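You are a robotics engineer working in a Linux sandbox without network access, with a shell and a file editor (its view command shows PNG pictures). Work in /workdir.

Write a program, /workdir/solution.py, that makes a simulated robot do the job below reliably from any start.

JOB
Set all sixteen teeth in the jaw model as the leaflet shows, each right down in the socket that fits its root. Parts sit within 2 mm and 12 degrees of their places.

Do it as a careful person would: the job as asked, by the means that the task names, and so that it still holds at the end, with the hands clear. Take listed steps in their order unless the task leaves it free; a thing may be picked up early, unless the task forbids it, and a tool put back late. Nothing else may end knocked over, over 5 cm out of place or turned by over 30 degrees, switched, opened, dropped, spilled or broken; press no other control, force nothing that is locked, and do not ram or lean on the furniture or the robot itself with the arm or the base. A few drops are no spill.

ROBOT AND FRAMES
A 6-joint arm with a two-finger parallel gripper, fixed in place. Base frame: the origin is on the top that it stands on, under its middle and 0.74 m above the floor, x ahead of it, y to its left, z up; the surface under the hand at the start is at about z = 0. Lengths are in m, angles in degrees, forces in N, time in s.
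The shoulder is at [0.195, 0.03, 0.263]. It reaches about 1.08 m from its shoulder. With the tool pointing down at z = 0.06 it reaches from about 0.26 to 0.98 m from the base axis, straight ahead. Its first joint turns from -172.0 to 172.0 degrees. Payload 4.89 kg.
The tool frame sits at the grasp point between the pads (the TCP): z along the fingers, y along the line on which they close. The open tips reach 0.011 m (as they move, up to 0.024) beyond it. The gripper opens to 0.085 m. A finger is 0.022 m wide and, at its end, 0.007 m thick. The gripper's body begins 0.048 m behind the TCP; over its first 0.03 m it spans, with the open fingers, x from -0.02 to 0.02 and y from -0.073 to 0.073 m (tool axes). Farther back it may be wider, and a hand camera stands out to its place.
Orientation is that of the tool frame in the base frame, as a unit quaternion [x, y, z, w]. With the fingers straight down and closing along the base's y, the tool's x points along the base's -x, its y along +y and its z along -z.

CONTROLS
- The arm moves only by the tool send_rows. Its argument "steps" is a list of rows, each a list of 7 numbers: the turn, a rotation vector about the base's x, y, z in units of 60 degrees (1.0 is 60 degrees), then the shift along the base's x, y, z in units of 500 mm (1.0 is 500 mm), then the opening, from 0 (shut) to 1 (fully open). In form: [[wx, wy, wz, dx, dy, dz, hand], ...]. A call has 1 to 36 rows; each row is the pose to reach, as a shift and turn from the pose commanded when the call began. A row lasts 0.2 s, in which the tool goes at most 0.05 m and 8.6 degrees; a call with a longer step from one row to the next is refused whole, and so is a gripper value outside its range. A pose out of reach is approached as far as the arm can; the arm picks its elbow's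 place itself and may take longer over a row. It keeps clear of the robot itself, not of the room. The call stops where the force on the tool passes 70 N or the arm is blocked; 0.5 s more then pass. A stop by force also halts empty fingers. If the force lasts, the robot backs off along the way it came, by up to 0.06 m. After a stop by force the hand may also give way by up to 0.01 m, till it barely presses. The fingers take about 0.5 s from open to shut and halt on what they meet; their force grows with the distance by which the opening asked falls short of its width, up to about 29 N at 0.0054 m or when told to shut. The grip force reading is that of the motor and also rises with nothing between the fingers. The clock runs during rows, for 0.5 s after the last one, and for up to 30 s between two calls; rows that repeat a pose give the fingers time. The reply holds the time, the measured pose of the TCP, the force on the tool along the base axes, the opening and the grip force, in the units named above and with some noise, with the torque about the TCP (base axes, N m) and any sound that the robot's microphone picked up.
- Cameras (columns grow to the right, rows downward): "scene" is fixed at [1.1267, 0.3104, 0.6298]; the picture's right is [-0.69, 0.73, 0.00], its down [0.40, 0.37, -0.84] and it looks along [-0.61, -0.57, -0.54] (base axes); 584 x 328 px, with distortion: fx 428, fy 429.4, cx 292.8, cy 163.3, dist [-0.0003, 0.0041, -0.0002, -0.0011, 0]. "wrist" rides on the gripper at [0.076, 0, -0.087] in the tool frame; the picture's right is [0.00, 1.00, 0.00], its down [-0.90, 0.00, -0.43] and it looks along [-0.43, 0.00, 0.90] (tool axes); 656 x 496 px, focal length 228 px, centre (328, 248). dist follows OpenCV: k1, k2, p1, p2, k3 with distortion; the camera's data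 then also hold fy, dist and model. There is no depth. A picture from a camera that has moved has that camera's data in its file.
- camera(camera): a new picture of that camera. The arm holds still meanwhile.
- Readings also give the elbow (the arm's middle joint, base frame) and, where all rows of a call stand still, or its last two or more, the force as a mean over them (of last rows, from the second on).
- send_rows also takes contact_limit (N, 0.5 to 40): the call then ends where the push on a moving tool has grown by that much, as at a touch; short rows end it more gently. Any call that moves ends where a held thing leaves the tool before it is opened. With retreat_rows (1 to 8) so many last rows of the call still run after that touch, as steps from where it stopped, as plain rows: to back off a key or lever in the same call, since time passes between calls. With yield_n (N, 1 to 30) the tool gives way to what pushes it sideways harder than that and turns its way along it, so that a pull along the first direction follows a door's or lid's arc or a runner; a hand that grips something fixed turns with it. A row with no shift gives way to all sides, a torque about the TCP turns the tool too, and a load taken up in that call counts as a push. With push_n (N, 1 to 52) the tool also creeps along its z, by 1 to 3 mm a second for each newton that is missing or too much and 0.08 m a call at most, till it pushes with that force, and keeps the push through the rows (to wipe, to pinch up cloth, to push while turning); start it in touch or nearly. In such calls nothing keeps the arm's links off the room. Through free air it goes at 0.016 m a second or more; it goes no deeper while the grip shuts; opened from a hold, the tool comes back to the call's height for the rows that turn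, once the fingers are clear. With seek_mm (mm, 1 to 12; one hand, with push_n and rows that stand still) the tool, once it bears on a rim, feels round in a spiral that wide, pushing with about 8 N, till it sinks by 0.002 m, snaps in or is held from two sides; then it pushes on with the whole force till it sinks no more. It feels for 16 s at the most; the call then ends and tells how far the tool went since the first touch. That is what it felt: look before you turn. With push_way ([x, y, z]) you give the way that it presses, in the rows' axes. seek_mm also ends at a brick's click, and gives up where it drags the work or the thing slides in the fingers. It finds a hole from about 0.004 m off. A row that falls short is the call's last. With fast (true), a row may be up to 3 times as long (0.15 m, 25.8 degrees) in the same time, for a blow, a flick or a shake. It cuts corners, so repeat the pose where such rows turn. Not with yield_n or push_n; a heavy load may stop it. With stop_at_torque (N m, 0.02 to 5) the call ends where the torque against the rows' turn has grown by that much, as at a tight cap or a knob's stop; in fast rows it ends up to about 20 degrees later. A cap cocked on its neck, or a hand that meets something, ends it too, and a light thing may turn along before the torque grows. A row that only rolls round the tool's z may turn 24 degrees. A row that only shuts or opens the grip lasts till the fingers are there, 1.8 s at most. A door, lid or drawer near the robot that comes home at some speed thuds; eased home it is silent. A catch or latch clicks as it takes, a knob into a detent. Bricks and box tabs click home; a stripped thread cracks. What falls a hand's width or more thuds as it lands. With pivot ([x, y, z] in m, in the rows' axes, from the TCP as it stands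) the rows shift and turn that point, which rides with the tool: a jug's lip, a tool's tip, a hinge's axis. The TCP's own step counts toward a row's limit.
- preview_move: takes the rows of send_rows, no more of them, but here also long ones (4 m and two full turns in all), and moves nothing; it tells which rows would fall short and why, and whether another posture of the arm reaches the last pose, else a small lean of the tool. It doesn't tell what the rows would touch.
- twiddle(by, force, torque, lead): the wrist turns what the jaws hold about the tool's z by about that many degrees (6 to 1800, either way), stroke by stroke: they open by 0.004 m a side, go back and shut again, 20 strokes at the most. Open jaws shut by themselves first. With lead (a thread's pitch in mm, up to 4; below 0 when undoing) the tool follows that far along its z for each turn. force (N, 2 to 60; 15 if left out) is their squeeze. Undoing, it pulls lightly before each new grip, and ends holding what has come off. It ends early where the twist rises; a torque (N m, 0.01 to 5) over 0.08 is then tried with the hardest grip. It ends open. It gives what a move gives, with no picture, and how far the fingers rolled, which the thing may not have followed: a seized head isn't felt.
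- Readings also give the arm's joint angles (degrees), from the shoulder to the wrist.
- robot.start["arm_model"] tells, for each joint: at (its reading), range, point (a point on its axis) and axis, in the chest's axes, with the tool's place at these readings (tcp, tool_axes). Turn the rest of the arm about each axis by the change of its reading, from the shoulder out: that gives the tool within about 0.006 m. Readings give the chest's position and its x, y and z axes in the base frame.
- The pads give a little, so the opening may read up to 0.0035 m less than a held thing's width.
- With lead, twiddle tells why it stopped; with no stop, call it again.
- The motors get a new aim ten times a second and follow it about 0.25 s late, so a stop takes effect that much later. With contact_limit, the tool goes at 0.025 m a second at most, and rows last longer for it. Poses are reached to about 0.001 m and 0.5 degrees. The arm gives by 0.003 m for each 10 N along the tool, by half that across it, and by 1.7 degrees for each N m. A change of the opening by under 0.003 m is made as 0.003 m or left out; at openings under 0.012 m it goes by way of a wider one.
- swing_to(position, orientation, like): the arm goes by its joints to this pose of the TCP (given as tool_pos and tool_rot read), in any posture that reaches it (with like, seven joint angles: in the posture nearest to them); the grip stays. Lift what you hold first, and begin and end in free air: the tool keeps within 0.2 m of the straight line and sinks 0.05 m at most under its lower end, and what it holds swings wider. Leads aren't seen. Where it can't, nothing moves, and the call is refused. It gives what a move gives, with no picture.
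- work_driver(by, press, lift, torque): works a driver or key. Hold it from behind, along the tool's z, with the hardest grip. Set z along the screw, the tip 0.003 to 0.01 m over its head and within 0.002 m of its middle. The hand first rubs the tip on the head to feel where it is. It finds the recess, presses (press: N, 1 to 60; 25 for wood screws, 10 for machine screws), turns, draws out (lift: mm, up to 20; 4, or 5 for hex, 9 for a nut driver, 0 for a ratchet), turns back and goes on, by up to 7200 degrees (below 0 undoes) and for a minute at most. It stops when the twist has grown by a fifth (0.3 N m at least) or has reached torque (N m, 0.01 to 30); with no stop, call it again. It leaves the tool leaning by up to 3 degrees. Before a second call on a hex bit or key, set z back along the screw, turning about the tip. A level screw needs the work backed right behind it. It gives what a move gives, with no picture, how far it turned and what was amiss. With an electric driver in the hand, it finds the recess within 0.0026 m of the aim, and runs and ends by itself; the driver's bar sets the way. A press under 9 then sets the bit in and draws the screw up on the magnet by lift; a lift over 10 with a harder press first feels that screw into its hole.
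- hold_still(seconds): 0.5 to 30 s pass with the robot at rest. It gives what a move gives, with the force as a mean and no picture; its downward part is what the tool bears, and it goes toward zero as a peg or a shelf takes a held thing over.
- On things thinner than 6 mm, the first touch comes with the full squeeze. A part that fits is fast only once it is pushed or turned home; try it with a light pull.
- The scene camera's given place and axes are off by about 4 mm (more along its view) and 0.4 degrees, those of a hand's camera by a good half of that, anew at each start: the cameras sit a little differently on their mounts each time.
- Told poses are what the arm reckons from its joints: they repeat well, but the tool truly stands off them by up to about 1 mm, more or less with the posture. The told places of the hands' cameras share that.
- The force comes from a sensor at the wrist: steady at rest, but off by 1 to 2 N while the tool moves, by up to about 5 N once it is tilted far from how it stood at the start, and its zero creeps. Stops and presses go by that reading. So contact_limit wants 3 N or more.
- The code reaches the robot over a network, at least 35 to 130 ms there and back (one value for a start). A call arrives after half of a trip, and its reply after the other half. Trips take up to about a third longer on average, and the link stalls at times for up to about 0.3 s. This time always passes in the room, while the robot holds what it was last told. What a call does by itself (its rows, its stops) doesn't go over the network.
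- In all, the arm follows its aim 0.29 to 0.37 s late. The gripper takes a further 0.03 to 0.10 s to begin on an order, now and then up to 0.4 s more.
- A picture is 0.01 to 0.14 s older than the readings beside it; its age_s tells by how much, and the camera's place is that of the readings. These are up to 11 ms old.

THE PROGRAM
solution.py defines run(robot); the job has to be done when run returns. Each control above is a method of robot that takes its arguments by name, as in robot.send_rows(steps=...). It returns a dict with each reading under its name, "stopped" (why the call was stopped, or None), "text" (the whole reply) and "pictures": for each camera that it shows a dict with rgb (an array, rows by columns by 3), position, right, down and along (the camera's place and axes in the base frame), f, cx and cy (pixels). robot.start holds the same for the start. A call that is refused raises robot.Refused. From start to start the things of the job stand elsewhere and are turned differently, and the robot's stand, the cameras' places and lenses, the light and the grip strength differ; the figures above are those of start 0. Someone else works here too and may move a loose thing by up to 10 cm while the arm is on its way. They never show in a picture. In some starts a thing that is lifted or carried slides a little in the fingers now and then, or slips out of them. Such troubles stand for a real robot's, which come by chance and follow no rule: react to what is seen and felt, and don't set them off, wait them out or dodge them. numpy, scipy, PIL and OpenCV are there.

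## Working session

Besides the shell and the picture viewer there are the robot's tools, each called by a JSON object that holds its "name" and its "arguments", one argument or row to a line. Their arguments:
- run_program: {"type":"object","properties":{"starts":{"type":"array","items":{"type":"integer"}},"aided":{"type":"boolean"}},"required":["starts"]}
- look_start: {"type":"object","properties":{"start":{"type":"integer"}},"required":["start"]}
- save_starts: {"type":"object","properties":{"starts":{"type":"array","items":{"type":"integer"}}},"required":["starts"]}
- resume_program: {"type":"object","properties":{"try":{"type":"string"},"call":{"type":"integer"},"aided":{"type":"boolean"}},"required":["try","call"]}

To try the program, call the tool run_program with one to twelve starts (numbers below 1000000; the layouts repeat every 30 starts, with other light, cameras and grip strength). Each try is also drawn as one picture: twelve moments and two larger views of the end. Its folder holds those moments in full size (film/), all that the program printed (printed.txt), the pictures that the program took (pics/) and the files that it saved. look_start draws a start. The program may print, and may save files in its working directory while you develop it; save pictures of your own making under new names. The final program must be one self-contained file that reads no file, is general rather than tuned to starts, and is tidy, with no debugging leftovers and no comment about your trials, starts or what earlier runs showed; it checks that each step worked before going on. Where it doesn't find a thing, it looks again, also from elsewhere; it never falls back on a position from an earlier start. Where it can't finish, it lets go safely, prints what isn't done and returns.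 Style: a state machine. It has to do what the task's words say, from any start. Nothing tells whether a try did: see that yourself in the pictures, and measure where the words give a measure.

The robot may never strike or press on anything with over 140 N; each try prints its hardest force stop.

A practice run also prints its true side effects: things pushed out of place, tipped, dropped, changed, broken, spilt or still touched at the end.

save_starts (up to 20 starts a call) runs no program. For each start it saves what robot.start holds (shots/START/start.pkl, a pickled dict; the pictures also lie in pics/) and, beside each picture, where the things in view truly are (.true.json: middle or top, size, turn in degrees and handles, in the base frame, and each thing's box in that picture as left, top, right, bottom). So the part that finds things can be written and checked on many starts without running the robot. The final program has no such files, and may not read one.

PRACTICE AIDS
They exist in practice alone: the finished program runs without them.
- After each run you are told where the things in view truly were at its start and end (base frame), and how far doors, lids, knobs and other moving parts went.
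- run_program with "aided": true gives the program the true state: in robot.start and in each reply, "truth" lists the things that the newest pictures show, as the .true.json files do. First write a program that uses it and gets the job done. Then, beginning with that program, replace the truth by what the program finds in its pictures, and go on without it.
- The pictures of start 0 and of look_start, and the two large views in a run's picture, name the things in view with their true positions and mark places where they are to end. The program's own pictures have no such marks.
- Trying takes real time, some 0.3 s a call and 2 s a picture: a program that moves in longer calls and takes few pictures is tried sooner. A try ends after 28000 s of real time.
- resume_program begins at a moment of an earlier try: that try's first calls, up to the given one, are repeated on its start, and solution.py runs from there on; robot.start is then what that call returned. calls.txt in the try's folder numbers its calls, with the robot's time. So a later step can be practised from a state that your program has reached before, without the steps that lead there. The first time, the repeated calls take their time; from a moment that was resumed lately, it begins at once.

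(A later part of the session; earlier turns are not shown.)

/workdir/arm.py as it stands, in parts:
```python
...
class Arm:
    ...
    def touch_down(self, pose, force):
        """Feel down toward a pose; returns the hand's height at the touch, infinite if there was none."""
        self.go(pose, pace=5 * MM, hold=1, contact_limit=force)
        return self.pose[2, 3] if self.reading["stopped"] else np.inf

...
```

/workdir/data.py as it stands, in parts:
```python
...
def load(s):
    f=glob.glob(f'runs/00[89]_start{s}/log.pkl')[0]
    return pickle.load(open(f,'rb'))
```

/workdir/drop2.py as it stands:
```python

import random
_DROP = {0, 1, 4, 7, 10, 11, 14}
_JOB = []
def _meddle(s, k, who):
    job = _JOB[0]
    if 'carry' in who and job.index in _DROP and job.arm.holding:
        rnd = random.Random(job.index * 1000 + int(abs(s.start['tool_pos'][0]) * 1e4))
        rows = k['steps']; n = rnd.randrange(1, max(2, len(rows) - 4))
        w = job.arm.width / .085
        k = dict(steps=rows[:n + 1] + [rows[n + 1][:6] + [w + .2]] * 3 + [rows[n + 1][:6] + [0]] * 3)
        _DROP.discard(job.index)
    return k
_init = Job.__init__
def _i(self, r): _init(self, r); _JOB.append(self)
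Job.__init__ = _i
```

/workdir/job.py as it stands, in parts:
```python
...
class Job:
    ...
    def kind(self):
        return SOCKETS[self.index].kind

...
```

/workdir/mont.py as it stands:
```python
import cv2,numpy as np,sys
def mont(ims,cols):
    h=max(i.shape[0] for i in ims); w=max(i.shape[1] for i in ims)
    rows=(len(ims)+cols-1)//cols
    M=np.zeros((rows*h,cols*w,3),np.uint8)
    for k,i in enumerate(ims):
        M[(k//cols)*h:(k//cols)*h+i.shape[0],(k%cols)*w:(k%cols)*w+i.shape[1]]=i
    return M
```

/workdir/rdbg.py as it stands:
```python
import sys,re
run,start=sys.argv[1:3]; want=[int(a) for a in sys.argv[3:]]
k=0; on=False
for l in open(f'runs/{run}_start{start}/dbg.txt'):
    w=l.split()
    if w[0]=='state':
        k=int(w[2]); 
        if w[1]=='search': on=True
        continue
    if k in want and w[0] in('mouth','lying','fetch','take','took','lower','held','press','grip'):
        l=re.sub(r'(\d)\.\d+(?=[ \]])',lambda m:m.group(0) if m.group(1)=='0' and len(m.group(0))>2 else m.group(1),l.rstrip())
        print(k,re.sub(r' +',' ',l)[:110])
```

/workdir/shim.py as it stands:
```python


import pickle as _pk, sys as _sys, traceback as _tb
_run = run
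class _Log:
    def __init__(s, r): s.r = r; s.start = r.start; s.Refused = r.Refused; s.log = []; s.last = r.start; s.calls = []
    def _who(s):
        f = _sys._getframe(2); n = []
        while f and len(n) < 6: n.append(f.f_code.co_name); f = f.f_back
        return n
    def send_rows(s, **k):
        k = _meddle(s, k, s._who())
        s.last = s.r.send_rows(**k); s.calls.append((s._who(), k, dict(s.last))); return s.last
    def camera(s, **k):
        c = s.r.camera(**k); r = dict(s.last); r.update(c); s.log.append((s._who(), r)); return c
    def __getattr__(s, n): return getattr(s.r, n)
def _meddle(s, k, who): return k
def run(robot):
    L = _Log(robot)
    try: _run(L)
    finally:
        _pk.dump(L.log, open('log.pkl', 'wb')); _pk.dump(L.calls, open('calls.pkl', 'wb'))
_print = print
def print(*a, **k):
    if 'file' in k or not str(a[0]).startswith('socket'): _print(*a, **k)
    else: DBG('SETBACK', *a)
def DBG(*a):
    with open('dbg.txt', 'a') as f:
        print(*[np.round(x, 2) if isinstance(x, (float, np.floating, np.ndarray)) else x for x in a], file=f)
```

```bash
cd /workdir && python3 - <<'E'
import pickle, numpy as np, collections, re
c=pickle.load(open('runs/024_start22/calls.pkl','rb'))
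print(collections.Counter(re.sub(r'[\d.-]+','#',str(r['stopped']))[:90] for w,k,r in c))
for i,(who,k,r) in enumerate(c):
    if r['stopped'] and ('force' in r['stopped'] or np.abs(r['wrist_force']).max()>20) :
        print(r['stopped'])
        for j in range(i-3,i+4):
            w,kk,rr=c[j]
            print(j,w[1:5],len(kk['steps']),kk.get('contact_limit'),round(rr['time']),np.round(rr['tool_pos'],3),np.round(rr['tool_rot'],2),np.round(rr['wrist_force']),round(rr['grip_width']*1000))
        print()
E
python3 rdbg.py 024 22 11 | head -40
```

```text
Counter({'None': 484, 'stopped in row #: the force on the tool changed by as much as was asked; the commanded pos': 40, 'stopped in row #: the held thing left the tool; the commanded pose is now the measured one': 1, 'stopped in row #: the force on the tool passed its limit at # N (the readings are from aft': 1})
stopped in row 12: the force on the tool changed by as much as was asked; the commanded pose now lies on the row's line, as far along as the tool got
28 ['go', 'take', 'fetch', 'run'] 3 None 102 [ 0.464 -0.344  0.081] [ 1.   0.1  0.  -0. ] [-0.  0. -1.] 27
29 ['go', 'travel', 'lay_down', 'fetch'] 22 None 107 [ 0.609 -0.086  0.17 ] [0.19 0.98 0.   0.  ] [-1. -0.  0.] 27
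30 ['go', 'travel', 'lay_down', 'fetch'] 7 None 110 [ 0.617 -0.074  0.075] [ 0.13  0.99 -0.    0.  ] [-1.  0.  0.] 27
31 ['go', 'touch_down', 'lay_down', 'fetch'] 15 4 113 [ 0.617 -0.073  0.03 ] [ 0.13  0.99 -0.    0.  ] [0. 1. 0.] 26
32 ['grip', 'let_go', 'lay_down', 'fetch'] 1 None 114 [ 0.617 -0.073  0.03 ] [ 0.13  0.99 -0.   -0.  ] [ 0.  0. -0.] 32
33 ['go', 'lay_down', 'fetch', 'run'] 4 None 115 [ 0.616 -0.073  0.075] [0.13 0.99 0.   0.  ] [-1. -0. -1.] 32
34 ['go', 'travel', 'look_from', 'look_round'] 9 None 118 [ 0.636 -0.072  0.15 ] [-0.  1.  0.  0.] [-1. -0.  1.] 85

stopped in row 9: the force on the tool changed by as much as was asked; the commanded pose now lies on the row's line, as far along as the tool got
43 ['go', 'travel', 'put_back', 'run'] 22 None 154 [ 0.456 -0.222  0.17 ] [ 0.57  0.82  0.01 -0.02] [-0.  0. -1.] 27
44 ['go', 'travel', 'put_back', 'run'] 10 None 157 [ 0.41  -0.262  0.122] [ 0.71  0.7  -0.07  0.07] [0. 0. 0.] 27
45 ['go', 'lower_into', 'put_back', 'run'] 3 None 159 [ 0.409 -0.264  0.113] [ 0.71  0.7  -0.05  0.05] [0. 0. 1.] 27
46 ['go', 'touch_down', 'lower_into', 'put_back'] 11 4 161 [ 0.41  -0.264  0.08 ] [ 0.71  0.7  -0.05  0.05] [-0.  0. -0.] 27
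47 ['grip', 'let_go', 'lower_into', 'put_back'] 1 None 162 [ 0.41  -0.264  0.08 ] [ 0.71  0.7  -0.05  0.05] [0. 0. 0.] 33
48 ['go', 'travel', 'look_from', 'look_round'] 19 None 167 [ 0.429 -0.267  0.15 ] [-0.  1.  0. -0.] [-0.  0.  1.] 85
49 ['go', 'travel', 'look_from', 'look_round'] 17 None 171 [ 0.409 -0.267  0.15 ] [ 0.71  0.71 -0.   -0.  ] [-0.  0.  1.] 85

stopped in row 9: the force on the tool changed by as much as was asked; the commanded pose now lies on the row's line, as far along as the tool got
56 ['go', 'pick', 'run', 'run'] 3 None 196 [ 0.41  -0.266  0.11 ] [-0.01  1.    0.   -0.  ] [-0.  0. -0.] 28
57 ['go', 'travel', 'carry', 'run'] 16 None 200 [ 0.531 -0.366  0.135] [-0.66  0.76  0.    0.  ] [-1. -0. -0.] 28
58 ['go', 'lower_into', 'insert', 'run'] 3 None 202 [ 0.531 -0.366  0.133] [-0.66  0.75  0.    0.  ] [-1. -0.  0.] 28
59 ['go', 'touch_down', 'lower_into', 'insert'] 11 4 204 [ 0.531 -0.367  0.103] [-0.66  0.76  0.    0.  ] [-1.  0.  1.] 28
60 ['grip', 'let_go', 'lower_into', 'insert'] 1 None 205 [ 0.531 -0.367  0.103] [-0.66  0.76  0.    0.  ] [-1. -0. -0.] 34
61 ['go', 'travel', 'press', 'run'] 22 None 210 [ 0.531 -0.366  0.145] [ 0.57  0.82 -0.    0.  ] [-1.  0.  0.] 34
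62 ['go', 'travel', 'press', 'run'] 8 None 213 [ 0.532 -0.365  0.136] [0.75 0.66 0.   0.  ] [-1.  1.  0.] 34

stopped in row 6: the force on the tool changed by as much as was asked; the commanded pose now lies on the row's line, as far along as the tool got
61 ['go', 'travel', 'press', 'run'] 22 None 210 [ 0.531 -0.366  0.145] [ 0.57  0.82 -0.    0.  ] [-1.  0.  0.] 34
62 ['go', 'travel', 'press', 'run'] 8 None 213 [ 0.532 -0.365  0.136] [0.75 0.66 0.   0.  ] [-1.  1.  0.] 34
63 ['grip', 'press', 'run', 'run'] 1 None 214 [ 0.532 -0.365  0.136] [0.75 0.66 0.   0.  ] [-0.  0.  0.] 0
64 ['go', 'touch_down', 'press', 'run'] 8 8 216 [ 0.532 -0.365  0.118] [ 0.75  0.66 -0.   -0.  ] [-0.  0.  1.] 0
65 ['go', 'press', 'run', 'run'] 1 None 216 [ 0.53  -0.366  0.136] [0.76 0.66 0.   0.  ] [-1. -0. -1.] 0
66 ['go', 'travel', 'pick', 'run'] 17 None 221 [ 0.531 -0.365  0.145] [0.07 1.   0.   0.  ] [-0. -0.  0.] 43
67 ['go', 'pick', 'run', 'run'] 7 8 224 [ 0.53  -0.366  0.102] [0.07 1.   0.   0.  ] [-1.  0.  0.] 43

stopped in row 8: the force on the tool changed by as much as was asked; the commanded pose now lies on the row's line, as far along as the tool got
69 ['go', 'pick', 'run', 'run'] 3 None 227 [ 0.531 -0.366  0.139] [ 0.07  1.   -0.   -0.  ] [-1. -0. -0.] 27
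70 ['go', 'travel', 'carry', 'run'] 17 None 231 [ 0.531 -0.365  0.135] [-0.66  0.76  0.   -0.  ] [-0. -0.  0.] 27
71 ['go', 'lower_into', 'insert', 'run'] 3 None 232 [ 0.531 -0.366  0.131] [-0.66  0.75  0.   -0.  ] [-1.  0.  0.] 27
72 ['go', 'touch_down', 'lower_into', 'insert'] 11 4 235 [ 0.531 -0.366  0.103] [-0.66  0.75  0.   -0.  ] [-1. -1. -0.] 27
73 ['grip', 'let_go', 'lower_into', 'insert'] 1 None 236 [ 0.531 -0.366  0.103] [-0.66  0.75  0.   -0.  ] [-0. -0.  0.] 34
74 ['go', 'travel', 'press', 'run'] 22 None 241 [ 0.531 -0.366  0.145] [0.57 0.82 0.   0.  ] [-1.  0. -1.] 34
75 ['go', 'travel', 'press', 'run'] 8 None 243 [ 0.531 -0.366  0.137] [0.75 0.66 0.   0.  ] [-1. -0.  1.] 33

stopped in row 8: the force on the tool changed by as much as was asked; the commanded pose now lies on the row's line, as far along as the tool got
74 ['go', 'travel', 'press', 'run'] 22 None 241 [ 0.531 -0.366  0.145] [0.57 0.82 0.   0.  ] [-1.  0. -1.] 34
75 ['go', 'travel', 'press', 'run'] 8 None 243 [ 0.531 -0.366  0.137] [0.75 0.66 0.   0.  ] [-1. -0.  1.] 33
76 ['grip', 'press', 'run', 'run'] 1 None 244 [ 0.531 -0.366  0.137] [0.75 0.66 0.   0.  ] [-1.  0.  1.] 0
77 ['go', 'touch_down', 'press', 'run'] 8 8 247 [ 0.531 -0.366  0.108] [0.75 0.66 0.   0.  ] [-1. -0.  1.] 0
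78 ['go', 'press', 'run', 'run'] 1 None 248 [ 0.531 -0.365  0.136] [0.75 0.66 0.   0.  ] [-1. -0. -1.] 0
79 ['go', 'travel', 'pick', 'run'] 19 None 252 [ 0.824 -0.267  0.116] [-0.01  1.   -0.   -0.  ] [-0.  0. -0.] 43
80 ['go', 'pick', 'run', 'run'] 7 8 255 [ 0.823 -0.267  0.072] [-0.01  1.    0.    0.  ] [-0.  0. -0.] 43

stopped in row 11: the force on the tool changed by as much as was asked; the commanded pose now lies on the row's line, as far along as the tool got
97 ['go', 'take', 'fetch', 'run'] 3 None 319 [ 0.808 -0.458  0.071] [0.58 0.81 0.   0.1 ] [ 0.  0. -0.] 27
98 ['go', 'travel', 'lay_down', 'fetch'] 22 None 324 [ 0.615 -0.072  0.075] [ 0.99  0.13 -0.    0.  ] [-1.  0. -1.] 27
99 ['go', 'travel', 'lay_down', 'fetch'] 2 None 325 [ 0.615 -0.072  0.075] [ 0.99  0.13 -0.    0.  ] [-1.  0. -0.] 27
100 ['go', 'touch_down', 'lay_down', 'fetch'] 15 4 328 [ 0.615 -0.072  0.032] [ 0.99  0.13  0.   -0.  ] [-1.  0. -0.] 27
101 ['grip', 'let_go', 'lay_down', 'fetch'] 1 None 330 [ 0.615 -0.072  0.033] [ 0.99  0.13  0.   -0.  ] [-1.  0.  0.] 33
102 ['go', 'lay_down', 'fetch', 'run'] 3 None 331 [ 0.615 -0.072  0.075] [ 0.99  0.13 -0.   -0.  ] [-1.  0. -0.] 33
103 ['go', 'travel', 'look_from', 'look_round'] 22 None 336 [ 0.63  -0.072  0.17 ] [0.24 0.97 0.   0.  ] [-0.  0.  0.] 85

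stopped in row 9: the force on the tool changed by as much as was asked; the commanded pose now lies on the row's line, as far along as the tool got
113 ['go', 'travel', 'put_back', 'run'] 22 None 375 [ 0.447 -0.228  0.17 ] [ 0.57  0.82  0.   -0.01] [ 0.  0. -1.] 27
114 ['go', 'travel', 'put_back', 'run'] 9 None 377 [ 0.41  -0.262  0.12 ] [ 0.68  0.72 -0.07  0.08] [-0.  1.  0.] 27
115 ['go', 'lower_into', 'put_back', 'run'] 3 None 379 [ 0.411 -0.262  0.111] [ 0.68  0.72 -0.07  0.08] [0. 1. 0.] 27
116 ['go', 'touch_down', 'lower_into', 'put_back'] 11 4 381 [ 0.41  -0.262  0.081] [ 0.68  0.72 -0.07  0.08] [-0.  0.  1.] 27
117 ['grip', 'let_go', 'lower_into', 'put_back'] 1 None 382 [ 0.41  -0.262  0.081] [ 0.68  0.72 -0.07  0.07] [-0.  0.  0.] 34
118 ['go', 'travel', 'look_from', 'look_round'] 19 None 387 [ 0.43  -0.266  0.15 ] [-0.  1. -0.  0.] [-1.  0. -0.] 85
119 ['go', 'travel', 'look_from', 'look_round'] 17 None 391 [ 0.41  -0.267  0.15 ] [0.7  0.71 0.   0.  ] [-0.  0.  0.] 85

stopped in row 8: the force on the tool changed by as much as was asked; the commanded pose now lies on the row's line, as far along as the tool got
126 ['go', 'pick', 'run', 'run'] 3 None 417 [ 0.41  -0.268  0.11 ] [-0.01  1.   -0.   -0.  ] [-1.  0. -1.] 28
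127 ['go', 'travel', 'carry', 'run'] 17 None 421 [ 0.704 -0.364  0.135] [ 0.65  0.76 -0.    0.  ] [-1.  0. -1.] 28
128 ['go', 'lower_into', 'insert', 'run'] 3 None 422 [ 0.703 -0.366  0.131] [ 0.66  0.76  0.   -0.  ] [-1.  0. -0.] 28
129 ['go', 'touch_down', 'lower_into', 'insert'] 11 4 425 [ 0.703 -0.366  0.103] [ 0.66  0.76  0.   -0.  ] [-0.  0.  1.] 28
130 ['grip', 'let_go', 'lower_into', 'insert'] 1 None 426 [ 0.703 -0.366  0.103] [ 0.66  0.76  0.   -0.  ] [-0. -0. -0.] 34
131 ['go', 'travel', 'press', 'run'] 5 None 428 [ 0.703 -0.365  0.136] [0.65 0.76 0.   0.  ] [-1. -0. -0.] 34
132 ['grip', 'press', 'run', 'run'] 1 None 429 [ 0.703 -0.365  0.136] [0.65 0.76 0.   0.  ] [-0. -0.  0.] 0

stopped in row 7: the force on the tool changed by as much as was asked; the commanded pose now lies on the row's line, as far along as the tool got
130 ['grip', 'let_go', 'lower_into', 'insert'] 1 None 426 [ 0.703 -0.366  0.103] [ 0.66  0.76  0.   -0.  ] [-0. -0. -0.] 34
131 ['go', 'travel', 'press', 'run'] 5 None 428 [ 0.703 -0.365  0.136] [0.65 0.76 0.   0.  ] [-1. -0. -0.] 34
132 ['grip', 'press', 'run', 'run'] 1 None 429 [ 0.703 -0.365  0.136] [0.65 0.76 0.   0.  ] [-0. -0.  0.] 0
133 ['go', 'touch_down', 'press', 'run'] 8 8 431 [ 0.704 -0.365  0.118] [0.65 0.76 0.   0.  ] [0. 0. 1.] 0
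134 ['go', 'press', 'run', 'run'] 1 None 432 [ 0.702 -0.366  0.136] [0.66 0.75 0.   0.  ] [-1.  0. -1.] 0
135 ['go', 'travel', 'pick', 'run'] 17 None 436 [ 0.703 -0.365  0.146] [-0.07  1.   -0.    0.  ] [-0.  0.  0.] 43
136 ['go', 'pick', 'run', 'run'] 7 8 439 [ 0.703 -0.366  0.102] [-0.07  1.   -0.    0.  ] [-0.  0. -0.] 43

stopped in row 11: the force on the tool changed by as much as was asked; the commanded pose now lies on the row's line, as far along as the tool got
138 ['go', 'pick', 'run', 'run'] 3 None 441 [ 0.702 -0.367  0.14 ] [-0.07  1.    0.   -0.  ] [-1.  0. -2.] 27
139 ['go', 'travel', 'carry', 'run'] 17 None 446 [ 0.703 -0.365  0.135] [ 0.65  0.76 -0.    0.  ] [-1.  1.  0.] 27
140 ['go', 'lower_into', 'insert', 'run'] 3 None 447 [ 0.702 -0.366  0.131] [ 0.66  0.75 -0.    0.  ] [-0.  0. -0.] 27
141 ['go', 'touch_down', 'lower_into', 'insert'] 11 4 450 [ 0.703 -0.365  0.092] [ 0.65  0.76 -0.    0.  ] [-0.  0. -0.] 26
142 ['grip', 'let_go', 'lower_into', 'insert'] 1 None 451 [ 0.703 -0.365  0.092] [ 0.65  0.76 -0.    0.  ] [-1.  0. -0.] 32
143 ['go', 'travel', 'pick', 'run'] 18 None 455 [ 0.41  -0.399  0.115] [-0.01  1.   -0.    0.  ] [-0.  0.  0.] 46
144 ['go', 'pick', 'run', 'run'] 7 8 458 [ 0.41  -0.399  0.073] [-0.01  1.    0.   -0.  ] [-0.  1. -1.] 46

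stopped in row 11: the force on the tool changed by as much as was asked; the commanded pose now lies on the row's line, as far along as the tool got
146 ['go', 'pick', 'run', 'run'] 3 None 461 [ 0.41 -0.4   0.11] [-0.01  1.   -0.   -0.  ] [-0.  0. -1.] 30
147 ['go', 'travel', 'carry', 'run'] 16 None 465 [ 0.535 -0.334  0.134] [-0.64  0.77  0.    0.  ] [-1.  0. -0.] 30
148 ['go', 'lower_into', 'insert', 'run'] 3 None 467 [ 0.538 -0.336  0.131] [-0.64  0.77  0.03 -0.02] [ 0.  0. -1.] 30
149 ['go', 'touch_down', 'lower_into', 'insert'] 11 4 470 [ 0.538 -0.335  0.091] [-0.64  0.77  0.03 -0.02] [-1.  1.  0.] 30
150 ['grip', 'let_go', 'lower_into', 'insert'] 1 None 471 [ 0.538 -0.335  0.091] [-0.64  0.77  0.03 -0.02] [-0.  1.  0.] 37
151 ['go', 'travel', 'pick', 'run'] 18 None 476 [ 0.824 -0.333  0.116] [-0.01  1.    0.    0.  ] [-0.  0. -0.] 47
152 ['go', 'pick', 'run', 'run'] 7 8 479 [ 0.824 -0.333  0.072] [-0.01  1.   -0.   -0.  ] [-1.  1. -0.] 47

stopped in row 11: the force on the tool changed by as much as was asked; the commanded pose now lies on the row's line, as far along as the tool got
154 ['go', 'pick', 'run', 'run'] 3 None 482 [ 0.824 -0.332  0.11 ] [-0.01  1.    0.    0.  ] [ 0.  1. -1.] 30
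155 ['go', 'travel', 'carry', 'run'] 16 None 486 [ 0.697 -0.333  0.136] [ 0.64  0.77 -0.    0.  ] [-1.  0. -1.] 30
156 ['go', 'lower_into', 'insert', 'run'] 3 None 487 [ 0.698 -0.334  0.131] [0.64 0.77 0.   0.  ] [-1.  1. -0.] 30
157 ['go', 'touch_down', 'lower_into', 'insert'] 11 4 490 [ 0.698 -0.334  0.092] [ 0.64  0.77 -0.    0.  ] [-0.  0.  0.] 30
158 ['grip', 'let_go', 'lower_into', 'insert'] 1 None 491 [ 0.698 -0.334  0.092] [ 0.64  0.77 -0.    0.  ] [-0.  0.  0.] 36
159 ['go', 'travel', 'pick', 'run'] 17 None 495 [ 0.334 -0.201  0.115] [-0.01  1.    0.   -0.  ] [0. 0. 0.] 47
160 ['go', 'pick', 'run', 'run'] 7 8 498 [ 0.334 -0.201  0.073] [-0.01  1.    0.   -0.  ] [ 0.  1. -1.] 47

stopped in row 11: the force on the tool changed by as much as was asked; the commanded pose now lies on the row's line, as far along as the tool got
172 ['go', 'pick', 'run', 'run'] 3 None 537 [ 0.333 -0.2    0.11 ] [-0.01  1.   -0.    0.  ] [-0.  1. -2.] 30
173 ['go', 'travel', 'carry', 'run'] 15 None 541 [ 0.544 -0.3    0.135] [-0.61  0.79 -0.   -0.  ] [-0.  0.  0.] 30
174 ['go', 'lower_into', 'insert', 'run'] 3 None 542 [ 0.542 -0.3    0.129] [-0.61  0.79 -0.03  0.02] [ 0.  1. -0.] 30
175 ['go', 'touch_down', 'lower_into', 'insert'] 11 4 545 [ 0.542 -0.301  0.091] [-0.61  0.79 -0.03  0.02] [ 0. -0.  1.] 30
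176 ['grip', 'let_go', 'lower_into', 'insert'] 1 None 546 [ 0.542 -0.301  0.09 ] [-0.61  0.79 -0.03  0.02] [ 0. -0. -0.] 36
177 ['go', 'travel', 'pick', 'run'] 17 None 550 [ 0.9   -0.201  0.115] [-0.01  1.    0.   -0.  ] [-0.  0.  1.] 46
178 ['go', 'pick', 'run', 'run'] 7 8 553 [ 0.9   -0.201  0.072] [-0.01  1.    0.    0.  ] [ 0.  0. -0.] 46

stopped in row 11: the force on the tool changed by as much as was asked; the commanded pose now lies on the row's line, as far along as the tool got
180 ['go', 'pick', 'run', 'run'] 3 None 556 [ 0.9   -0.201  0.11 ] [-0.01  1.   -0.   -0.  ] [-0.  1. -1.] 30
181 ['go', 'travel', 'carry', 'run'] 16 None 560 [ 0.691 -0.3    0.135] [0.61 0.79 0.   0.  ] [ 0. -0. -1.] 30
182 ['go', 'lower_into', 'insert', 'run'] 3 None 562 [ 0.689 -0.3    0.129] [0.61 0.79 0.02 0.02] [-0.  0. -0.] 30
183 ['go', 'touch_down', 'lower_into', 'insert'] 11 4 564 [ 0.69 -0.3   0.09] [0.61 0.79 0.02 0.02] [-1.  0.  0.] 30
184 ['grip', 'let_go', 'lower_into', 'insert'] 1 None 566 [ 0.69 -0.3   0.09] [0.61 0.79 0.02 0.02] [-1.  0. -1.] 37
185 ['go', 'travel', 'pick', 'run'] 17 None 570 [ 0.41  -0.201  0.115] [-0.01  1.    0.   -0.  ] [ 0.  0. -1.] 40
186 ['go', 'pick', 'run', 'run'] 7 8 573 [ 0.41  -0.201  0.072] [-0.01  1.   -0.   -0.  ] [-0. -0.  0.] 40

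stopped in row 11: the force on the tool changed by as much as was asked; the commanded pose now lies on the row's line, as far along as the tool got
188 ['go', 'pick', 'run', 'run'] 3 None 575 [ 0.41  -0.201  0.111] [-0.  1.  0. -0.] [ 0.  0. -1.] 24
189 ['go', 'travel', 'carry', 'run'] 15 None 579 [ 0.552 -0.273  0.135] [-0.57  0.82 -0.    0.  ] [-0.  1. -0.] 24
< truncated lines 140-238 >
...', 'travel', 'press', 'run'] 7 None 961 [ 0.672 -0.252  0.142] [0.5  0.87 0.   0.  ] [ 0.  1. -0.] 31
312 ['grip', 'press', 'run', 'run'] 1 None 962 [ 0.672 -0.252  0.142] [ 0.5   0.87 -0.   -0.  ] [-0.  1. -1.] 0
313 ['go', 'touch_down', 'press', 'run'] 8 8 964 [ 0.672 -0.252  0.114] [0.5  0.86 0.   0.  ] [0. 0. 1.] 0
314 ['go', 'press', 'run', 'run'] 1 None 966 [ 0.672 -0.252  0.142] [ 0.5   0.87  0.   -0.  ] [-0.  1. -1.] 0
315 ['go', 'travel', 'pick', 'run'] 14 None 969 [ 0.334 -0.333  0.115] [-0.  1.  0.  0.] [-0.  0. -0.] 38
316 ['go', 'pick', 'run', 'run'] 7 8 972 [ 0.334 -0.333  0.072] [-0.01  1.    0.    0.  ] [0. 0. 0.] 38

stopped in row 13: the force on the tool changed by as much as was asked; the commanded pose now lies on the row's line, as far along as the tool got
331 ['grip', 'take', 'fetch', 'run'] 1 None 1028 [ 0.495 -0.193  0.036] [0.99 0.16 0.   0.  ] [-0. -0.  1.] 22
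332 ['go', 'take', 'fetch', 'run'] 3 None 1029 [ 0.494 -0.192  0.079] [ 0.99  0.16 -0.    0.  ] [ 0. -0. -1.] 22
333 ['go', 'travel', 'lay_down', 'fetch'] 12 None 1032 [ 0.617 -0.073  0.075] [0.99 0.13 0.   0.  ] [-0.  0.  0.] 22
334 ['go', 'touch_down', 'lay_down', 'fetch'] 15 4 1035 [ 0.617 -0.072  0.026] [0.99 0.13 0.   0.  ] [-1.  0.  1.] 22
335 ['grip', 'let_go', 'lay_down', 'fetch'] 1 None 1036 [ 0.617 -0.072  0.026] [ 0.99  0.13 -0.   -0.  ] [-1.  0.  0.] 28
336 ['go', 'lay_down', 'fetch', 'run'] 4 None 1038 [ 0.616 -0.074  0.075] [0.99 0.13 0.   0.  ] [ 0.  0. -1.] 28
337 ['go', 'travel', 'look_from', 'look_round'] 22 None 1043 [ 0.632 -0.072  0.169] [0.25 0.97 0.   0.  ] [-0. -0.  0.] 85

stopped in row 11: the force on the tool changed by as much as was asked; the commanded pose now lies on the row's line, as far along as the tool got
347 ['go', 'travel', 'put_back', 'run'] 22 None 1081 [ 0.32  -0.329  0.12 ] [ 0.12  0.97 -0.03  0.22] [-0. -0.  0.] 21
348 ['go', 'travel', 'put_back', 'run'] 2 None 1082 [ 0.321 -0.33   0.119] [ 0.12  0.97 -0.03  0.22] [-1. -0.  0.] 21
349 ['go', 'lower_into', 'put_back', 'run'] 3 None 1084 [ 0.321 -0.332  0.111] [ 0.13  0.97 -0.    0.22] [-1.  0. -0.] 21
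350 ['go', 'touch_down', 'lower_into', 'put_back'] 11 4 1087 [ 0.32  -0.331  0.073] [ 0.12  0.97 -0.    0.22] [-1. -1.  0.] 21
351 ['grip', 'let_go', 'lower_into', 'put_back'] 1 None 1088 [ 0.32  -0.331  0.072] [ 0.12  0.97 -0.    0.22] [-1. -0. -1.] 27
352 ['go', 'travel', 'look_from', 'look_round'] 12 None 1091 [ 0.354 -0.333  0.15 ] [-0.  1.  0.  0.] [ 0. -0.  0.] 85
353 ['go', 'travel', 'look_from', 'look_round'] 17 None 1095 [ 0.334 -0.333  0.15 ] [0.71 0.71 0.   0.  ] [-0.  0.  0.] 85

stopped in row 9: the force on the tool changed by as much as was asked; the commanded pose now lies on the row's line, as far along as the tool got
360 ['go', 'pick', 'run', 'run'] 3 None 1121 [ 0.333 -0.333  0.11 ] [-0.01  1.    0.    0.  ] [ 0. -1. -0.] 22
361 ['go', 'travel', 'carry', 'run'] 12 None 1124 [ 0.575 -0.234  0.134] [-0.4   0.92 -0.   -0.  ] [-0. -0.  0.] 22
362 ['go', 'lower_into', 'insert', 'run'] 3 None 1125 [ 0.575 -0.234  0.131] [-0.4   0.92 -0.   -0.  ] [-0.  0. -0.] 22
363 ['go', 'touch_down', 'lower_into', 'insert'] 11 4 1128 [ 0.575 -0.234  0.103] [-0.4   0.92 -0.   -0.  ] [-0. -1.  1.] 22
364 ['grip', 'let_go', 'lower_into', 'insert'] 1 None 1129 [ 0.575 -0.233  0.103] [-0.4   0.92  0.   -0.  ] [-0. -1.  0.] 28
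365 ['go', 'travel', 'press', 'run'] 5 None 1130 [ 0.574 -0.235  0.15 ] [-0.4   0.92  0.    0.  ] [-1.  0. -0.] 28
366 ['grip', 'press', 'run', 'run'] 1 None 1132 [ 0.574 -0.235  0.15 ] [-0.4   0.92 -0.    0.  ] [-0.  0. -0.] 0

stopped in row 8: the force on the tool changed by as much as was asked; the commanded pose now lies on the row's line, as far along as the tool got
364 ['grip', 'let_go', 'lower_into', 'insert'] 1 None 1129 [ 0.575 -0.233  0.103] [-0.4   0.92  0.   -0.  ] [-0. -1.  0.] 28
365 ['go', 'travel', 'press', 'run'] 5 None 1130 [ 0.574 -0.235  0.15 ] [-0.4   0.92  0.    0.  ] [-1.  0. -0.] 28
366 ['grip', 'press', 'run', 'run'] 1 None 1132 [ 0.574 -0.235  0.15 ] [-0.4   0.92 -0.    0.  ] [-0.  0. -0.] 0
367 ['go', 'touch_down', 'press', 'run'] 8 8 1134 [ 0.575 -0.234  0.122] [-0.4   0.92  0.   -0.  ] [-0.  0.  2.] 0
368 ['go', 'press', 'run', 'run'] 1 None 1135 [ 0.574 -0.234  0.15 ] [-0.4   0.92 -0.    0.  ] [-0. -0. -1.] 0
369 ['go', 'travel', 'pick', 'run'] 13 None 1138 [ 0.896 -0.333  0.116] [-0.01  0.99 -0.    0.1 ] [-0. -0.  0.] 38
370 ['go', 'pick', 'run', 'run'] 7 8 1141 [ 0.896 -0.333  0.073] [-0.01  0.99  0.    0.1 ] [-1.  0.  0.] 38

stopped in row 12: the force on the tool changed by as much as was asked; the commanded pose now lies on the row's line, as far along as the tool got
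387 ['go', 'take', 'fetch', 'run'] 3 None 1202 [ 0.771 -0.339  0.075] [ 0.12  0.99 -0.   -0.  ] [-0. -0. -0.] 13
388 ['go', 'travel', 'lay_down', 'fetch'] 22 None 1208 [ 0.616 -0.073  0.107] [0.92 0.38 0.   0.  ] [ 0.  0. -0.] 13
389 ['go', 'travel', 'lay_down', 'fetch'] 4 None 1209 [ 0.615 -0.073  0.074] [0.92 0.39 0.   0.  ] [-1. -0.  0.] 13
390 ['go', 'touch_down', 'lay_down', 'fetch'] 14 4 1212 [ 0.615 -0.072  0.024] [0.92 0.38 0.   0.  ] [-0.  0.  2.] 13
391 ['grip', 'let_go', 'lay_down', 'fetch'] 1 None 1214 [ 0.615 -0.072  0.024] [ 0.92  0.38 -0.    0.  ] [ 0. -0.  0.] 19
392 ['go', 'lay_down', 'fetch', 'run'] 4 None 1215 [ 0.616 -0.073  0.075] [ 0.92  0.38 -0.    0.  ] [ 0. -0. -1.] 19
393 ['go', 'travel', 'look_from', 'look_round'] 22 None 1220 [ 0.652 -0.063  0.17 ] [-0.01  1.    0.   -0.  ] [-1. -1. -0.] 85

stopped in row 12: the force on the tool changed by as much as was asked; the commanded pose now lies on the row's line, as far along as the tool got
400 ['grip', 'take', 'fetch', 'run'] 1 None 1244 [ 0.631 -0.057  0.026] [ 0.92  0.39  0.   -0.  ] [-1.  0.  2.] 22
401 ['go', 'take', 'fetch', 'run'] 3 None 1245 [ 0.63  -0.057  0.069] [ 0.92  0.39  0.   -0.  ] [-0. -0. -1.] 22
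402 ['go', 'travel', 'lay_down', 'fetch'] 13 None 1249 [ 0.616 -0.073  0.075] [0.99 0.13 0.   0.  ] [-0. -0.  0.] 22
403 ['go', 'touch_down', 'lay_down', 'fetch'] 14 4 1252 [ 0.616 -0.073  0.026] [ 0.99  0.13 -0.    0.  ] [0. 0. 1.] 22
404 ['grip', 'let_go', 'lay_down', 'fetch'] 1 None 1253 [ 0.616 -0.073  0.026] [ 0.99  0.13 -0.    0.  ] [0. 0. 0.] 28
405 ['go', 'lay_down', 'fetch', 'run'] 4 None 1254 [ 0.615 -0.072  0.075] [0.99 0.13 0.   0.  ] [-1. -0. -1.] 28
406 ['go', 'travel', 'look_from', 'look_round'] 22 None 1259 [ 0.631 -0.073  0.17 ] [ 0.24  0.97 -0.   -0.  ] [ 0. -0. -1.] 85

stopped in row 11: the force on the tool changed by as much as was asked; the commanded pose now lies on the row's line, as far along as the tool got
416 ['go', 'travel', 'put_back', 'run'] 22 None 1297 [ 0.321 -0.33   0.119] [ 0.13  0.97 -0.03  0.21] [ 0. -0. -1.] 22
417 ['go', 'travel', 'put_back', 'run'] 2 None 1298 [ 0.321 -0.329  0.12 ] [ 0.13  0.97 -0.03  0.22] [-0. -0. -0.] 22
418 ['go', 'lower_into', 'put_back', 'run'] 3 None 1300 [ 0.321 -0.33   0.11 ] [ 0.13  0.97 -0.03  0.22] [ 1. -1. -0.] 22
419 ['go', 'touch_down', 'lower_into', 'put_back'] 11 4 1303 [ 0.321 -0.33   0.072] [ 0.13  0.97 -0.03  0.22] [1. 0. 1.] 22
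420 ['grip', 'let_go', 'lower_into', 'put_back'] 1 None 1304 [ 0.321 -0.33   0.072] [ 0.13  0.97 -0.03  0.22] [ 0. -0.  0.] 28
421 ['go', 'travel', 'look_from', 'look_round'] 12 None 1307 [ 0.354 -0.333  0.15 ] [-0.  1.  0.  0.] [-0. -0. -0.] 85
422 ['go', 'travel', 'look_from', 'look_round'] 17 None 1311 [ 0.333 -0.332  0.151] [0.7  0.71 0.   0.  ] [0. 0. 0.] 85

stopped in row 11: the force on the tool changed by as much as was asked; the commanded pose now lies on the row's line, as far along as the tool got
437 ['go', 'look_round_jaw', 'survey_jaw', 'run'] 15 None 1361 [ 0.626 -0.303  0.14 ] [ 0.05  1.    0.   -0.  ] [-0. -0. -1.] 22
438 ['go', 'travel', 'carry', 'run'] 11 None 1365 [ 0.65  -0.242  0.135] [0.43 0.9  0.   0.  ] [ 0.  0. -0.] 22
439 ['go', 'lower_into', 'insert', 'run'] 3 None 1366 [ 0.65  -0.243  0.131] [0.43 0.9  0.02 0.  ] [ 0. -1. -0.] 22
440 ['go', 'touch_down', 'lower_into', 'insert'] 11 4 1369 [ 0.65  -0.242  0.091] [0.43 0.9  0.02 0.01] [-0.  0.  1.] 22
441 ['grip', 'let_go', 'lower_into', 'insert'] 1 None 1370 [ 0.65  -0.242  0.091] [0.43 0.9  0.02 0.01] [0. 0. 0.] 27
442 ['go', 'travel', 'pick', 'run'] 14 None 1374 [ 0.41  -0.333  0.115] [-0.01  1.    0.    0.  ] [1. 0. 0.] 33
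443 ['go', 'pick', 'run', 'run'] 7 8 1376 [ 0.41  -0.333  0.072] [-0.01  1.    0.    0.  ] [ 0. -0. -1.] 33

stopped in row 11: the force on the tool changed by as much as was asked; the commanded pose now lies on the row's line, as far along as the tool got
445 ['go', 'pick', 'run', 'run'] 3 None 1379 [ 0.409 -0.333  0.11 ] [-0.01  1.    0.    0.  ] [ 0. -1. -0.] 17
446 ['go', 'travel', 'carry', 'run'] 10 None 1382 [ 0.584 -0.222  0.135] [-0.22  0.98 -0.    0.  ] [-0. -0.  0.] 17
447 ['go', 'lower_into', 'insert', 'run'] 3 None 1383 [ 0.584 -0.224  0.131] [-0.22  0.98  0.   -0.  ] [-0. -0. -0.] 17
448 ['go', 'touch_down', 'lower_into', 'insert'] 11 4 1386 [ 0.585 -0.224  0.092] [-0.22  0.98  0.   -0.  ] [ 0. -0.  1.] 17
449 ['grip', 'let_go', 'lower_into', 'insert'] 1 None 1387 [ 0.585 -0.224  0.092] [-0.22  0.98  0.   -0.  ] [ 0. -0.  0.] 22
450 ['go', 'travel', 'pick', 'run'] 12 None 1390 [ 0.824 -0.201  0.115] [-0.01  1.    0.    0.  ] [-0. -0.  0.] 33
451 ['go', 'pick', 'run', 'run'] 7 8 1393 [ 0.824 -0.201  0.072] [-0.  1.  0.  0.] [-0. -0.  0.] 33

stopped in row 11: the force on the tool changed by as much as was asked; the commanded pose now lies on the row's line, as far along as the tool got
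453 ['go', 'pick', 'run', 'run'] 3 None 1396 [ 0.824 -0.201  0.11 ] [-0.  1.  0. -0.] [ 0. -0. -1.] 17
454 ['go', 'travel', 'carry', 'run'] 10 None 1399 [ 0.636 -0.228  0.135] [0.3  0.95 0.   0.  ] [0. 0. 0.] 17
455 ['go', 'lower_into', 'insert', 'run'] 3 None 1400 [ 0.636 -0.228  0.131] [0.3  0.95 0.   0.  ] [ 0. -0. -0.] 17
456 ['go', 'touch_down', 'lower_into', 'insert'] 11 4 1403 [ 0.636 -0.228  0.092] [0.3  0.95 0.   0.  ] [-0. -0.  1.] 17
457 ['grip', 'let_go', 'lower_into', 'insert'] 1 None 1404 [ 0.636 -0.228  0.092] [0.3  0.95 0.   0.  ] [ 0. -0.  0.] 22
458 ['go', 'travel', 'pick', 'run'] 13 None 1407 [ 0.334 -0.267  0.116] [-0.01  1.    0.    0.  ] [-0. -0. -0.] 33
459 ['go', 'pick', 'run', 'run'] 7 8 1410 [ 0.333 -0.266  0.072] [-0.01  1.    0.    0.  ] [-0.  0.  0.] 33

stopped in row 13: the force on the tool changed by as much as was asked; the commanded pose now lies on the row's line, as far along as the tool got
480 ['go', 'take', 'fetch', 'run'] 3 None 1490 [ 0.496 -0.082  0.069] [ 0.98  0.19 -0.   -0.  ] [-0.  0. -1.] 17
481 ['go', 'travel', 'lay_down', 'fetch'] 22 None 1495 [ 0.602 -0.079  0.17 ] [0.17 0.99 0.   0.  ] [-0. -0. -0.] 17
482 ['go', 'travel', 'lay_down', 'fetch'] 10 None 1497 [ 0.624 -0.077  0.075] [-0.08  1.   -0.    0.  ] [ 0. -0. -1.] 17
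483 ['go', 'touch_down', 'lay_down', 'fetch'] 15 4 1501 [ 0.624 -0.077  0.026] [-0.08  1.   -0.    0.  ] [-0. -0.  1.] 17
484 ['grip', 'let_go', 'lay_down', 'fetch'] 1 None 1502 [ 0.624 -0.077  0.026] [-0.08  1.   -0.    0.  ] [ 0. -0.  0.] 24
485 ['go', 'lay_down', 'fetch', 'run'] 4 None 1503 [ 0.624 -0.078  0.075] [-0.08  1.    0.    0.  ] [ 0. -0. -1.] 24
486 ['go', 'travel', 'look_from', 'look_round'] 9 None 1506 [ 0.643 -0.08   0.15 ] [ 0.04  1.   -0.   -0.  ] [-0. -0.  0.] 85

stopped in row 11: the force on the tool passed its limit at 75 N (the readings are from after the stop); the commanded pose is now the measured one
494 ['go', 'take', 'turn_up', 'run'] 3 None 1536 [ 0.639 -0.074  0.066] [-0.07  0.86 -0.04 -0.5 ] [-0. -0. -0.] 16
495 ['go', 'travel', 'put_back', 'run'] 19 None 1540 [ 0.321 -0.268  0.12 ] [-0.05  0.98  0.01  0.2 ] [-0. -1. -0.] 16
496 ['go', 'lower_into', 'put_back', 'run'] 3 None 1542 [ 0.321 -0.269  0.11 ] [-0.05  0.98  0.01  0.2 ] [-0. -0. -0.] 16
497 ['go', 'touch_down', 'lower_into', 'put_back'] 11 4 1545 [ 0.32  -0.269  0.072] [-0.05  0.98  0.01  0.2 ] [-1.  0.  1.] 16
498 ['grip', 'let_go', 'lower_into', 'put_back'] 1 None 1546 [ 0.32  -0.269  0.072] [-0.05  0.98  0.01  0.2 ] [-0.  0. -0.] 22
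499 ['go', 'travel', 'look_from', 'look_round'] 11 None 1549 [ 0.354 -0.269  0.15 ] [ 0.04  1.   -0.    0.  ] [-0. -0.  0.] 85
500 ['go', 'travel', 'look_from', 'look_round'] 17 None 1553 [ 0.334 -0.267  0.15 ] [0.74 0.67 0.   0.  ] [-0. -0.  0.] 85

stopped in row 11: the force on the tool changed by as much as was asked; the commanded pose now lies on the row's line, as far along as the tool got
507 ['go', 'pick', 'run', 'run'] 3 None 1578 [ 0.333 -0.267  0.11 ] [-0.01  1.   -0.   -0.  ] [-0.  0. -0.] 17
508 ['go', 'travel', 'carry', 'run'] 12 None 1581 [ 0.602 -0.218  0.135] [-0.04  1.    0.    0.  ] [-0. -1. -0.] 17
509 ['go', 'lower_into', 'insert', 'run'] 3 None 1582 [ 0.602 -0.219  0.131] [-0.05  1.    0.    0.  ] [ 0. -0. -0.] 17
510 ['go', 'touch_down', 'lower_into', 'insert'] 11 4 1585 [ 0.602 -0.219  0.092] [-0.05  1.    0.   -0.  ] [0. 0. 0.] 17
511 ['grip', 'let_go', 'lower_into', 'insert'] 1 None 1586 [ 0.602 -0.219  0.092] [-0.05  1.    0.   -0.  ] [ 0. -0. -0.] 22
512 ['go', 'travel', 'pick', 'run'] 14 None 1590 [ 0.896 -0.399  0.116] [-0.01  1.    0.    0.1 ] [ 0. -0.  0.] 32
513 ['go', 'pick', 'run', 'run'] 7 8 1593 [ 0.896 -0.398  0.073] [-0.01  1.    0.    0.1 ] [ 0. -1. -0.] 32

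stopped in row 11: the force on the tool changed by as much as was asked; the commanded pose now lies on the row's line, as far along as the tool got
515 ['go', 'pick', 'run', 'run'] 3 None 1595 [ 0.897 -0.399  0.111] [-0.01  0.99  0.    0.1 ] [-0. -1. -0.] 17
516 ['go', 'travel', 'carry', 'run'] 13 None 1598 [ 0.616 -0.219  0.136] [ 0.14  0.98 -0.02  0.1 ] [0. 0. 0.] 17
517 ['go', 'lower_into', 'insert', 'run'] 3 None 1600 [ 0.616 -0.219  0.132] [ 0.14  0.98 -0.01  0.11] [ 0. -0.  0.] 17
518 ['go', 'touch_down', 'lower_into', 'insert'] 11 4 1603 [ 0.617 -0.22   0.093] [ 0.14  0.98 -0.01  0.11] [ 0. -0.  1.] 17
519 ['grip', 'let_go', 'lower_into', 'insert'] 1 None 1604 [ 0.617 -0.22   0.093] [ 0.14  0.98 -0.01  0.11] [-0. -0. -0.] 23
520 ['go', 'travel', 'look_round_jaw', 'inspect'] 18 None 1608 [ 0.603 -0.302  0.2  ] [ 0.74  0.67 -0.   -0.  ] [0. 1. 0.] 85
521 ['go', 'look_round_jaw', 'inspect', 'run'] 15 None 1612 [ 0.577 -0.301  0.14 ] [ 1.   -0.04  0.    0.  ] [-0. -0.  0.] 85

11 grip 22.1
11 lying [ 899 -333 53] 0.26 [ 916 -350.99 47] 130.72 93 [0.3 0.95] -140.54 [0.2, 0.19]
11 lying [ 752 -331 19] 0.87 [ 761 -334 17] 135 84 [-0.98 0.16] -166 [0.0]
11 fetch 30.0 33 -0.85 [ 771 -338 10.03]
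11 take 0.73 None
11 took 13.2
11 lying [631 -63 10.05] 0.98 [624 -63 8] 45 85 [-0.99 0.07] 83 [0.0]
11 fetch 0.0 27 -2 [630.65 -57 2]
11 take 0.65 None
11 took 21.6
11 lying [614 -73 9] 0.98 [606 -75 7] 15 85 [-0.96 0.28] 88 [0.0]
11 take 0.7 None
11 took 21.6
11 mouth 1 [0.22 0.03]
11 held 0.83 1.01
11 lower 0 0 -0.28
11 lying [ 333 -332 53] 1 [ 333 -332 45] 0.0 0.0 [0. 0.] 0.83 [1.0, 0.0]
11 grip 22.1
11 held 0.98 1.67
11 lower 0 0 -0.94
```

```bash
cd /workdir; python3 - <<'E'
import pickle, numpy as np, cv2
from mont import mont
c=pickle.load(open('runs/024_start22/calls.pkl','rb'))
w,k,r=c[497]
print(np.round(np.array(k['steps'])[:,5]*500,1)); t=r['text']; print(t[:230]); print(t[t.index('chest axes')+70:][:500]); print(r['stopped'])
print(np.round(c[496][2]['tool_pos'],4),np.round(r['tool_pos'],4), c[496][2]['time'], r['time'])
L=pickle.load(open('runs/024_start22/log.pkl','rb'))
i=[i for i,(w,r) in enumerate(L) if 'put_back' in w][-1]
ims=[L[j][1]['pictures']['wrist']['rgb'][100:400,128:528] for j in (i,i+1,i+2)]
cv2.imwrite('v/a.png',mont(ims,3)[...,::-1])
E
python3 rdbg.py 024 22 14 | cut -c1-70
```

```text
[ -4.7  -9.3 -14.  -18.7 -23.3 -28.  -32.7 -37.3 -42.  -46.6 -46.6]
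time: 1544.8
tool_pos: [0.3203, -0.2694, 0.0716]
tool_rot: [-0.053, 0.978, 0.011, 0.199]
wrist_force: [-1.0, 0.0, 1.4]
moment: [0.02, -0.13, 0.03]
grip_width: 0.016
grip_force: 35.7
joint angles: [-83.6, 14.1, 0.0, 152.2, 166.5, 6
so far: 1, the hardest at 75 N
stopped in row 11: the force on the tool passed its limit at 75 N (the readings are from after the stop); the commanded pose is now the measured one
stopped in row 11: the force on the tool passed its limit at 75 N (the readings are from after the stop); the commanded pose is now the measured one
[ 0.3211 -0.2688  0.1103] [ 0.3203 -0.2694  0.0716] 1542.1 1544.8
14 grip 17.1
14 lying [ 333 -266 53] 0.28 [ 306 -273 54] -79 86 [-0.53 0.84] 8 [0.0
14 lying [ 637 -287 38 ] 0.44 [ 641 -290.54 30.32] 110.31 84 [-0.4 0.9
14 lying [501 -85 10. ] 0.98 [503 -79 6 ] -158 82 [-0.99 -0.03] -172 [
14 fetch -0.0 22 -2 [495 -82 2]
14 take 0.64 None
14 took 16.8
14 lying [623 -77 7] 0.98 [614 -78 6] 8 83 [-0.99 -0.09] -30.16 [0.0]
14 take 0.43 None
14 took 16.0
14 mouth 1 [ 0.11 -0.36]
14 held 0.84 0.34
14 lower 0 0 -0.05
14 lying [ 333 -267 53] 1 [ 333 -267 45] 0.0 0.0 [0. 0.] 0.83 [1.0, 0.
14 grip 16.8
14 held 1 0.66
14 lower 0 0 0.3
```

View /workdir/v/a.png

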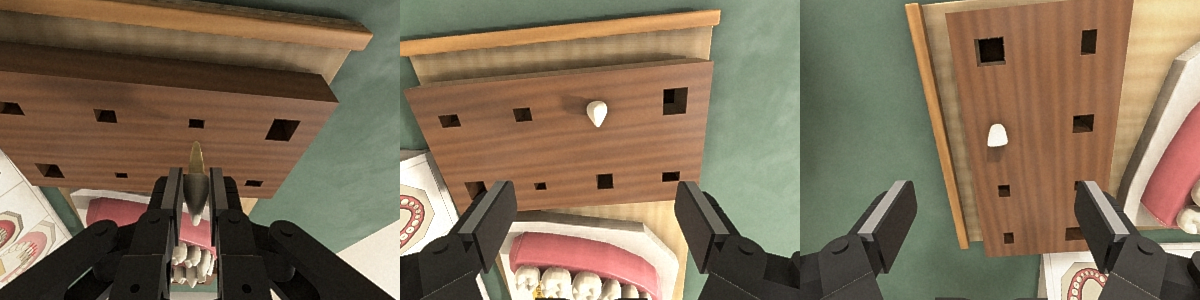

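```bash
cd /workdir && sed -i 's/self.go(pose, pace=5 \* MM, hold=1, contact_limit=force)/self.go(pose, pace=3 * MM, hold=1, contact_limit=force)/' arm.py && grep -n "contact_limit=force" arm.py && cat > head.py <<'E'
"""Set the sixteen teeth in the jaw model, in the leaflet's order: from the wisdom teeth to the incisors.

The jaw and the teeth are found by fitting their outlines to the wrist camera's pictures. Each tooth is
drawn out of its rack, seen again in the fingers, and felt down into the socket of its kind.
"""
E
cat > build.sh <<'E'
#!/bin/bash
# build.sh [dev|drop]
case "$1" in
 dev) cat head.py vis.py arm.py job.py shim.py > solution.py;;
 drop) cat head.py vis.py arm.py job.py shim.py drop2.py > solution.py;;
 *) cat head.py vis.py arm.py job.py | grep -v '^ *DBG(' > solution.py;;
esac
E
chmod +x build.sh && ./build.sh && python3 - <<'E'
import ast,re
s=open('solution.py').read(); t=ast.parse(s)
print(len(s.splitlines()),'lines; long:',[(i+1,len(l)) for i,l in enumerate(s.splitlines()) if len(l)>120], 'DBG' in s)
names=set()
for n in ast.walk(t):
    if isinstance(n,(ast.FunctionDef,ast.ClassDef)): names.add(n.name)
    if isinstance(n,ast.Name): names.add(n.id)
    if isinstance(n,ast.Attribute): names.add(n.attr)
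    if isinstance(n,ast.alias): names.add(n.asname or n.name)
    if isinstance(n,ast.arg): names.add(n.arg)
own={n.name for n in ast.walk(t) if isinstance(n,(ast.FunctionDef,ast.ClassDef))}|{n.id for n in ast.walk(t) if isinstance(n,ast.Name) and isinstance(n.ctx,ast.Store)}|{n.attr for n in ast.walk(t) if isinstance(n,ast.Attribute) and isinstance(n.ctx,ast.Store)}|{n.asname or n.name for n in ast.walk(t) if isinstance(n,ast.alias)}
print('once:',[n for n in own if len(re.findall(r'\b'+n+r'\b',s))<2])
for f in ast.walk(t):
    if isinstance(f,ast.FunctionDef):
        st={n.id for n in ast.walk(f) if isinstance(n,ast.Name) and isinstance(n.ctx,ast.Store)}|{a.arg for a in f.args.args}
        ld={n.id for n in ast.walk(f) if isinstance(n,ast.Name) and isinstance(n.ctx,ast.Load)}
        if st-ld-{'_','self'}: print(f.name,st-ld-{'_','self'})
E
./build.sh drop
```

```text
56:        self.go(pose, pace=3 * MM, hold=1, contact_limit=force)
1026 lines; long: [] False
once: []
```

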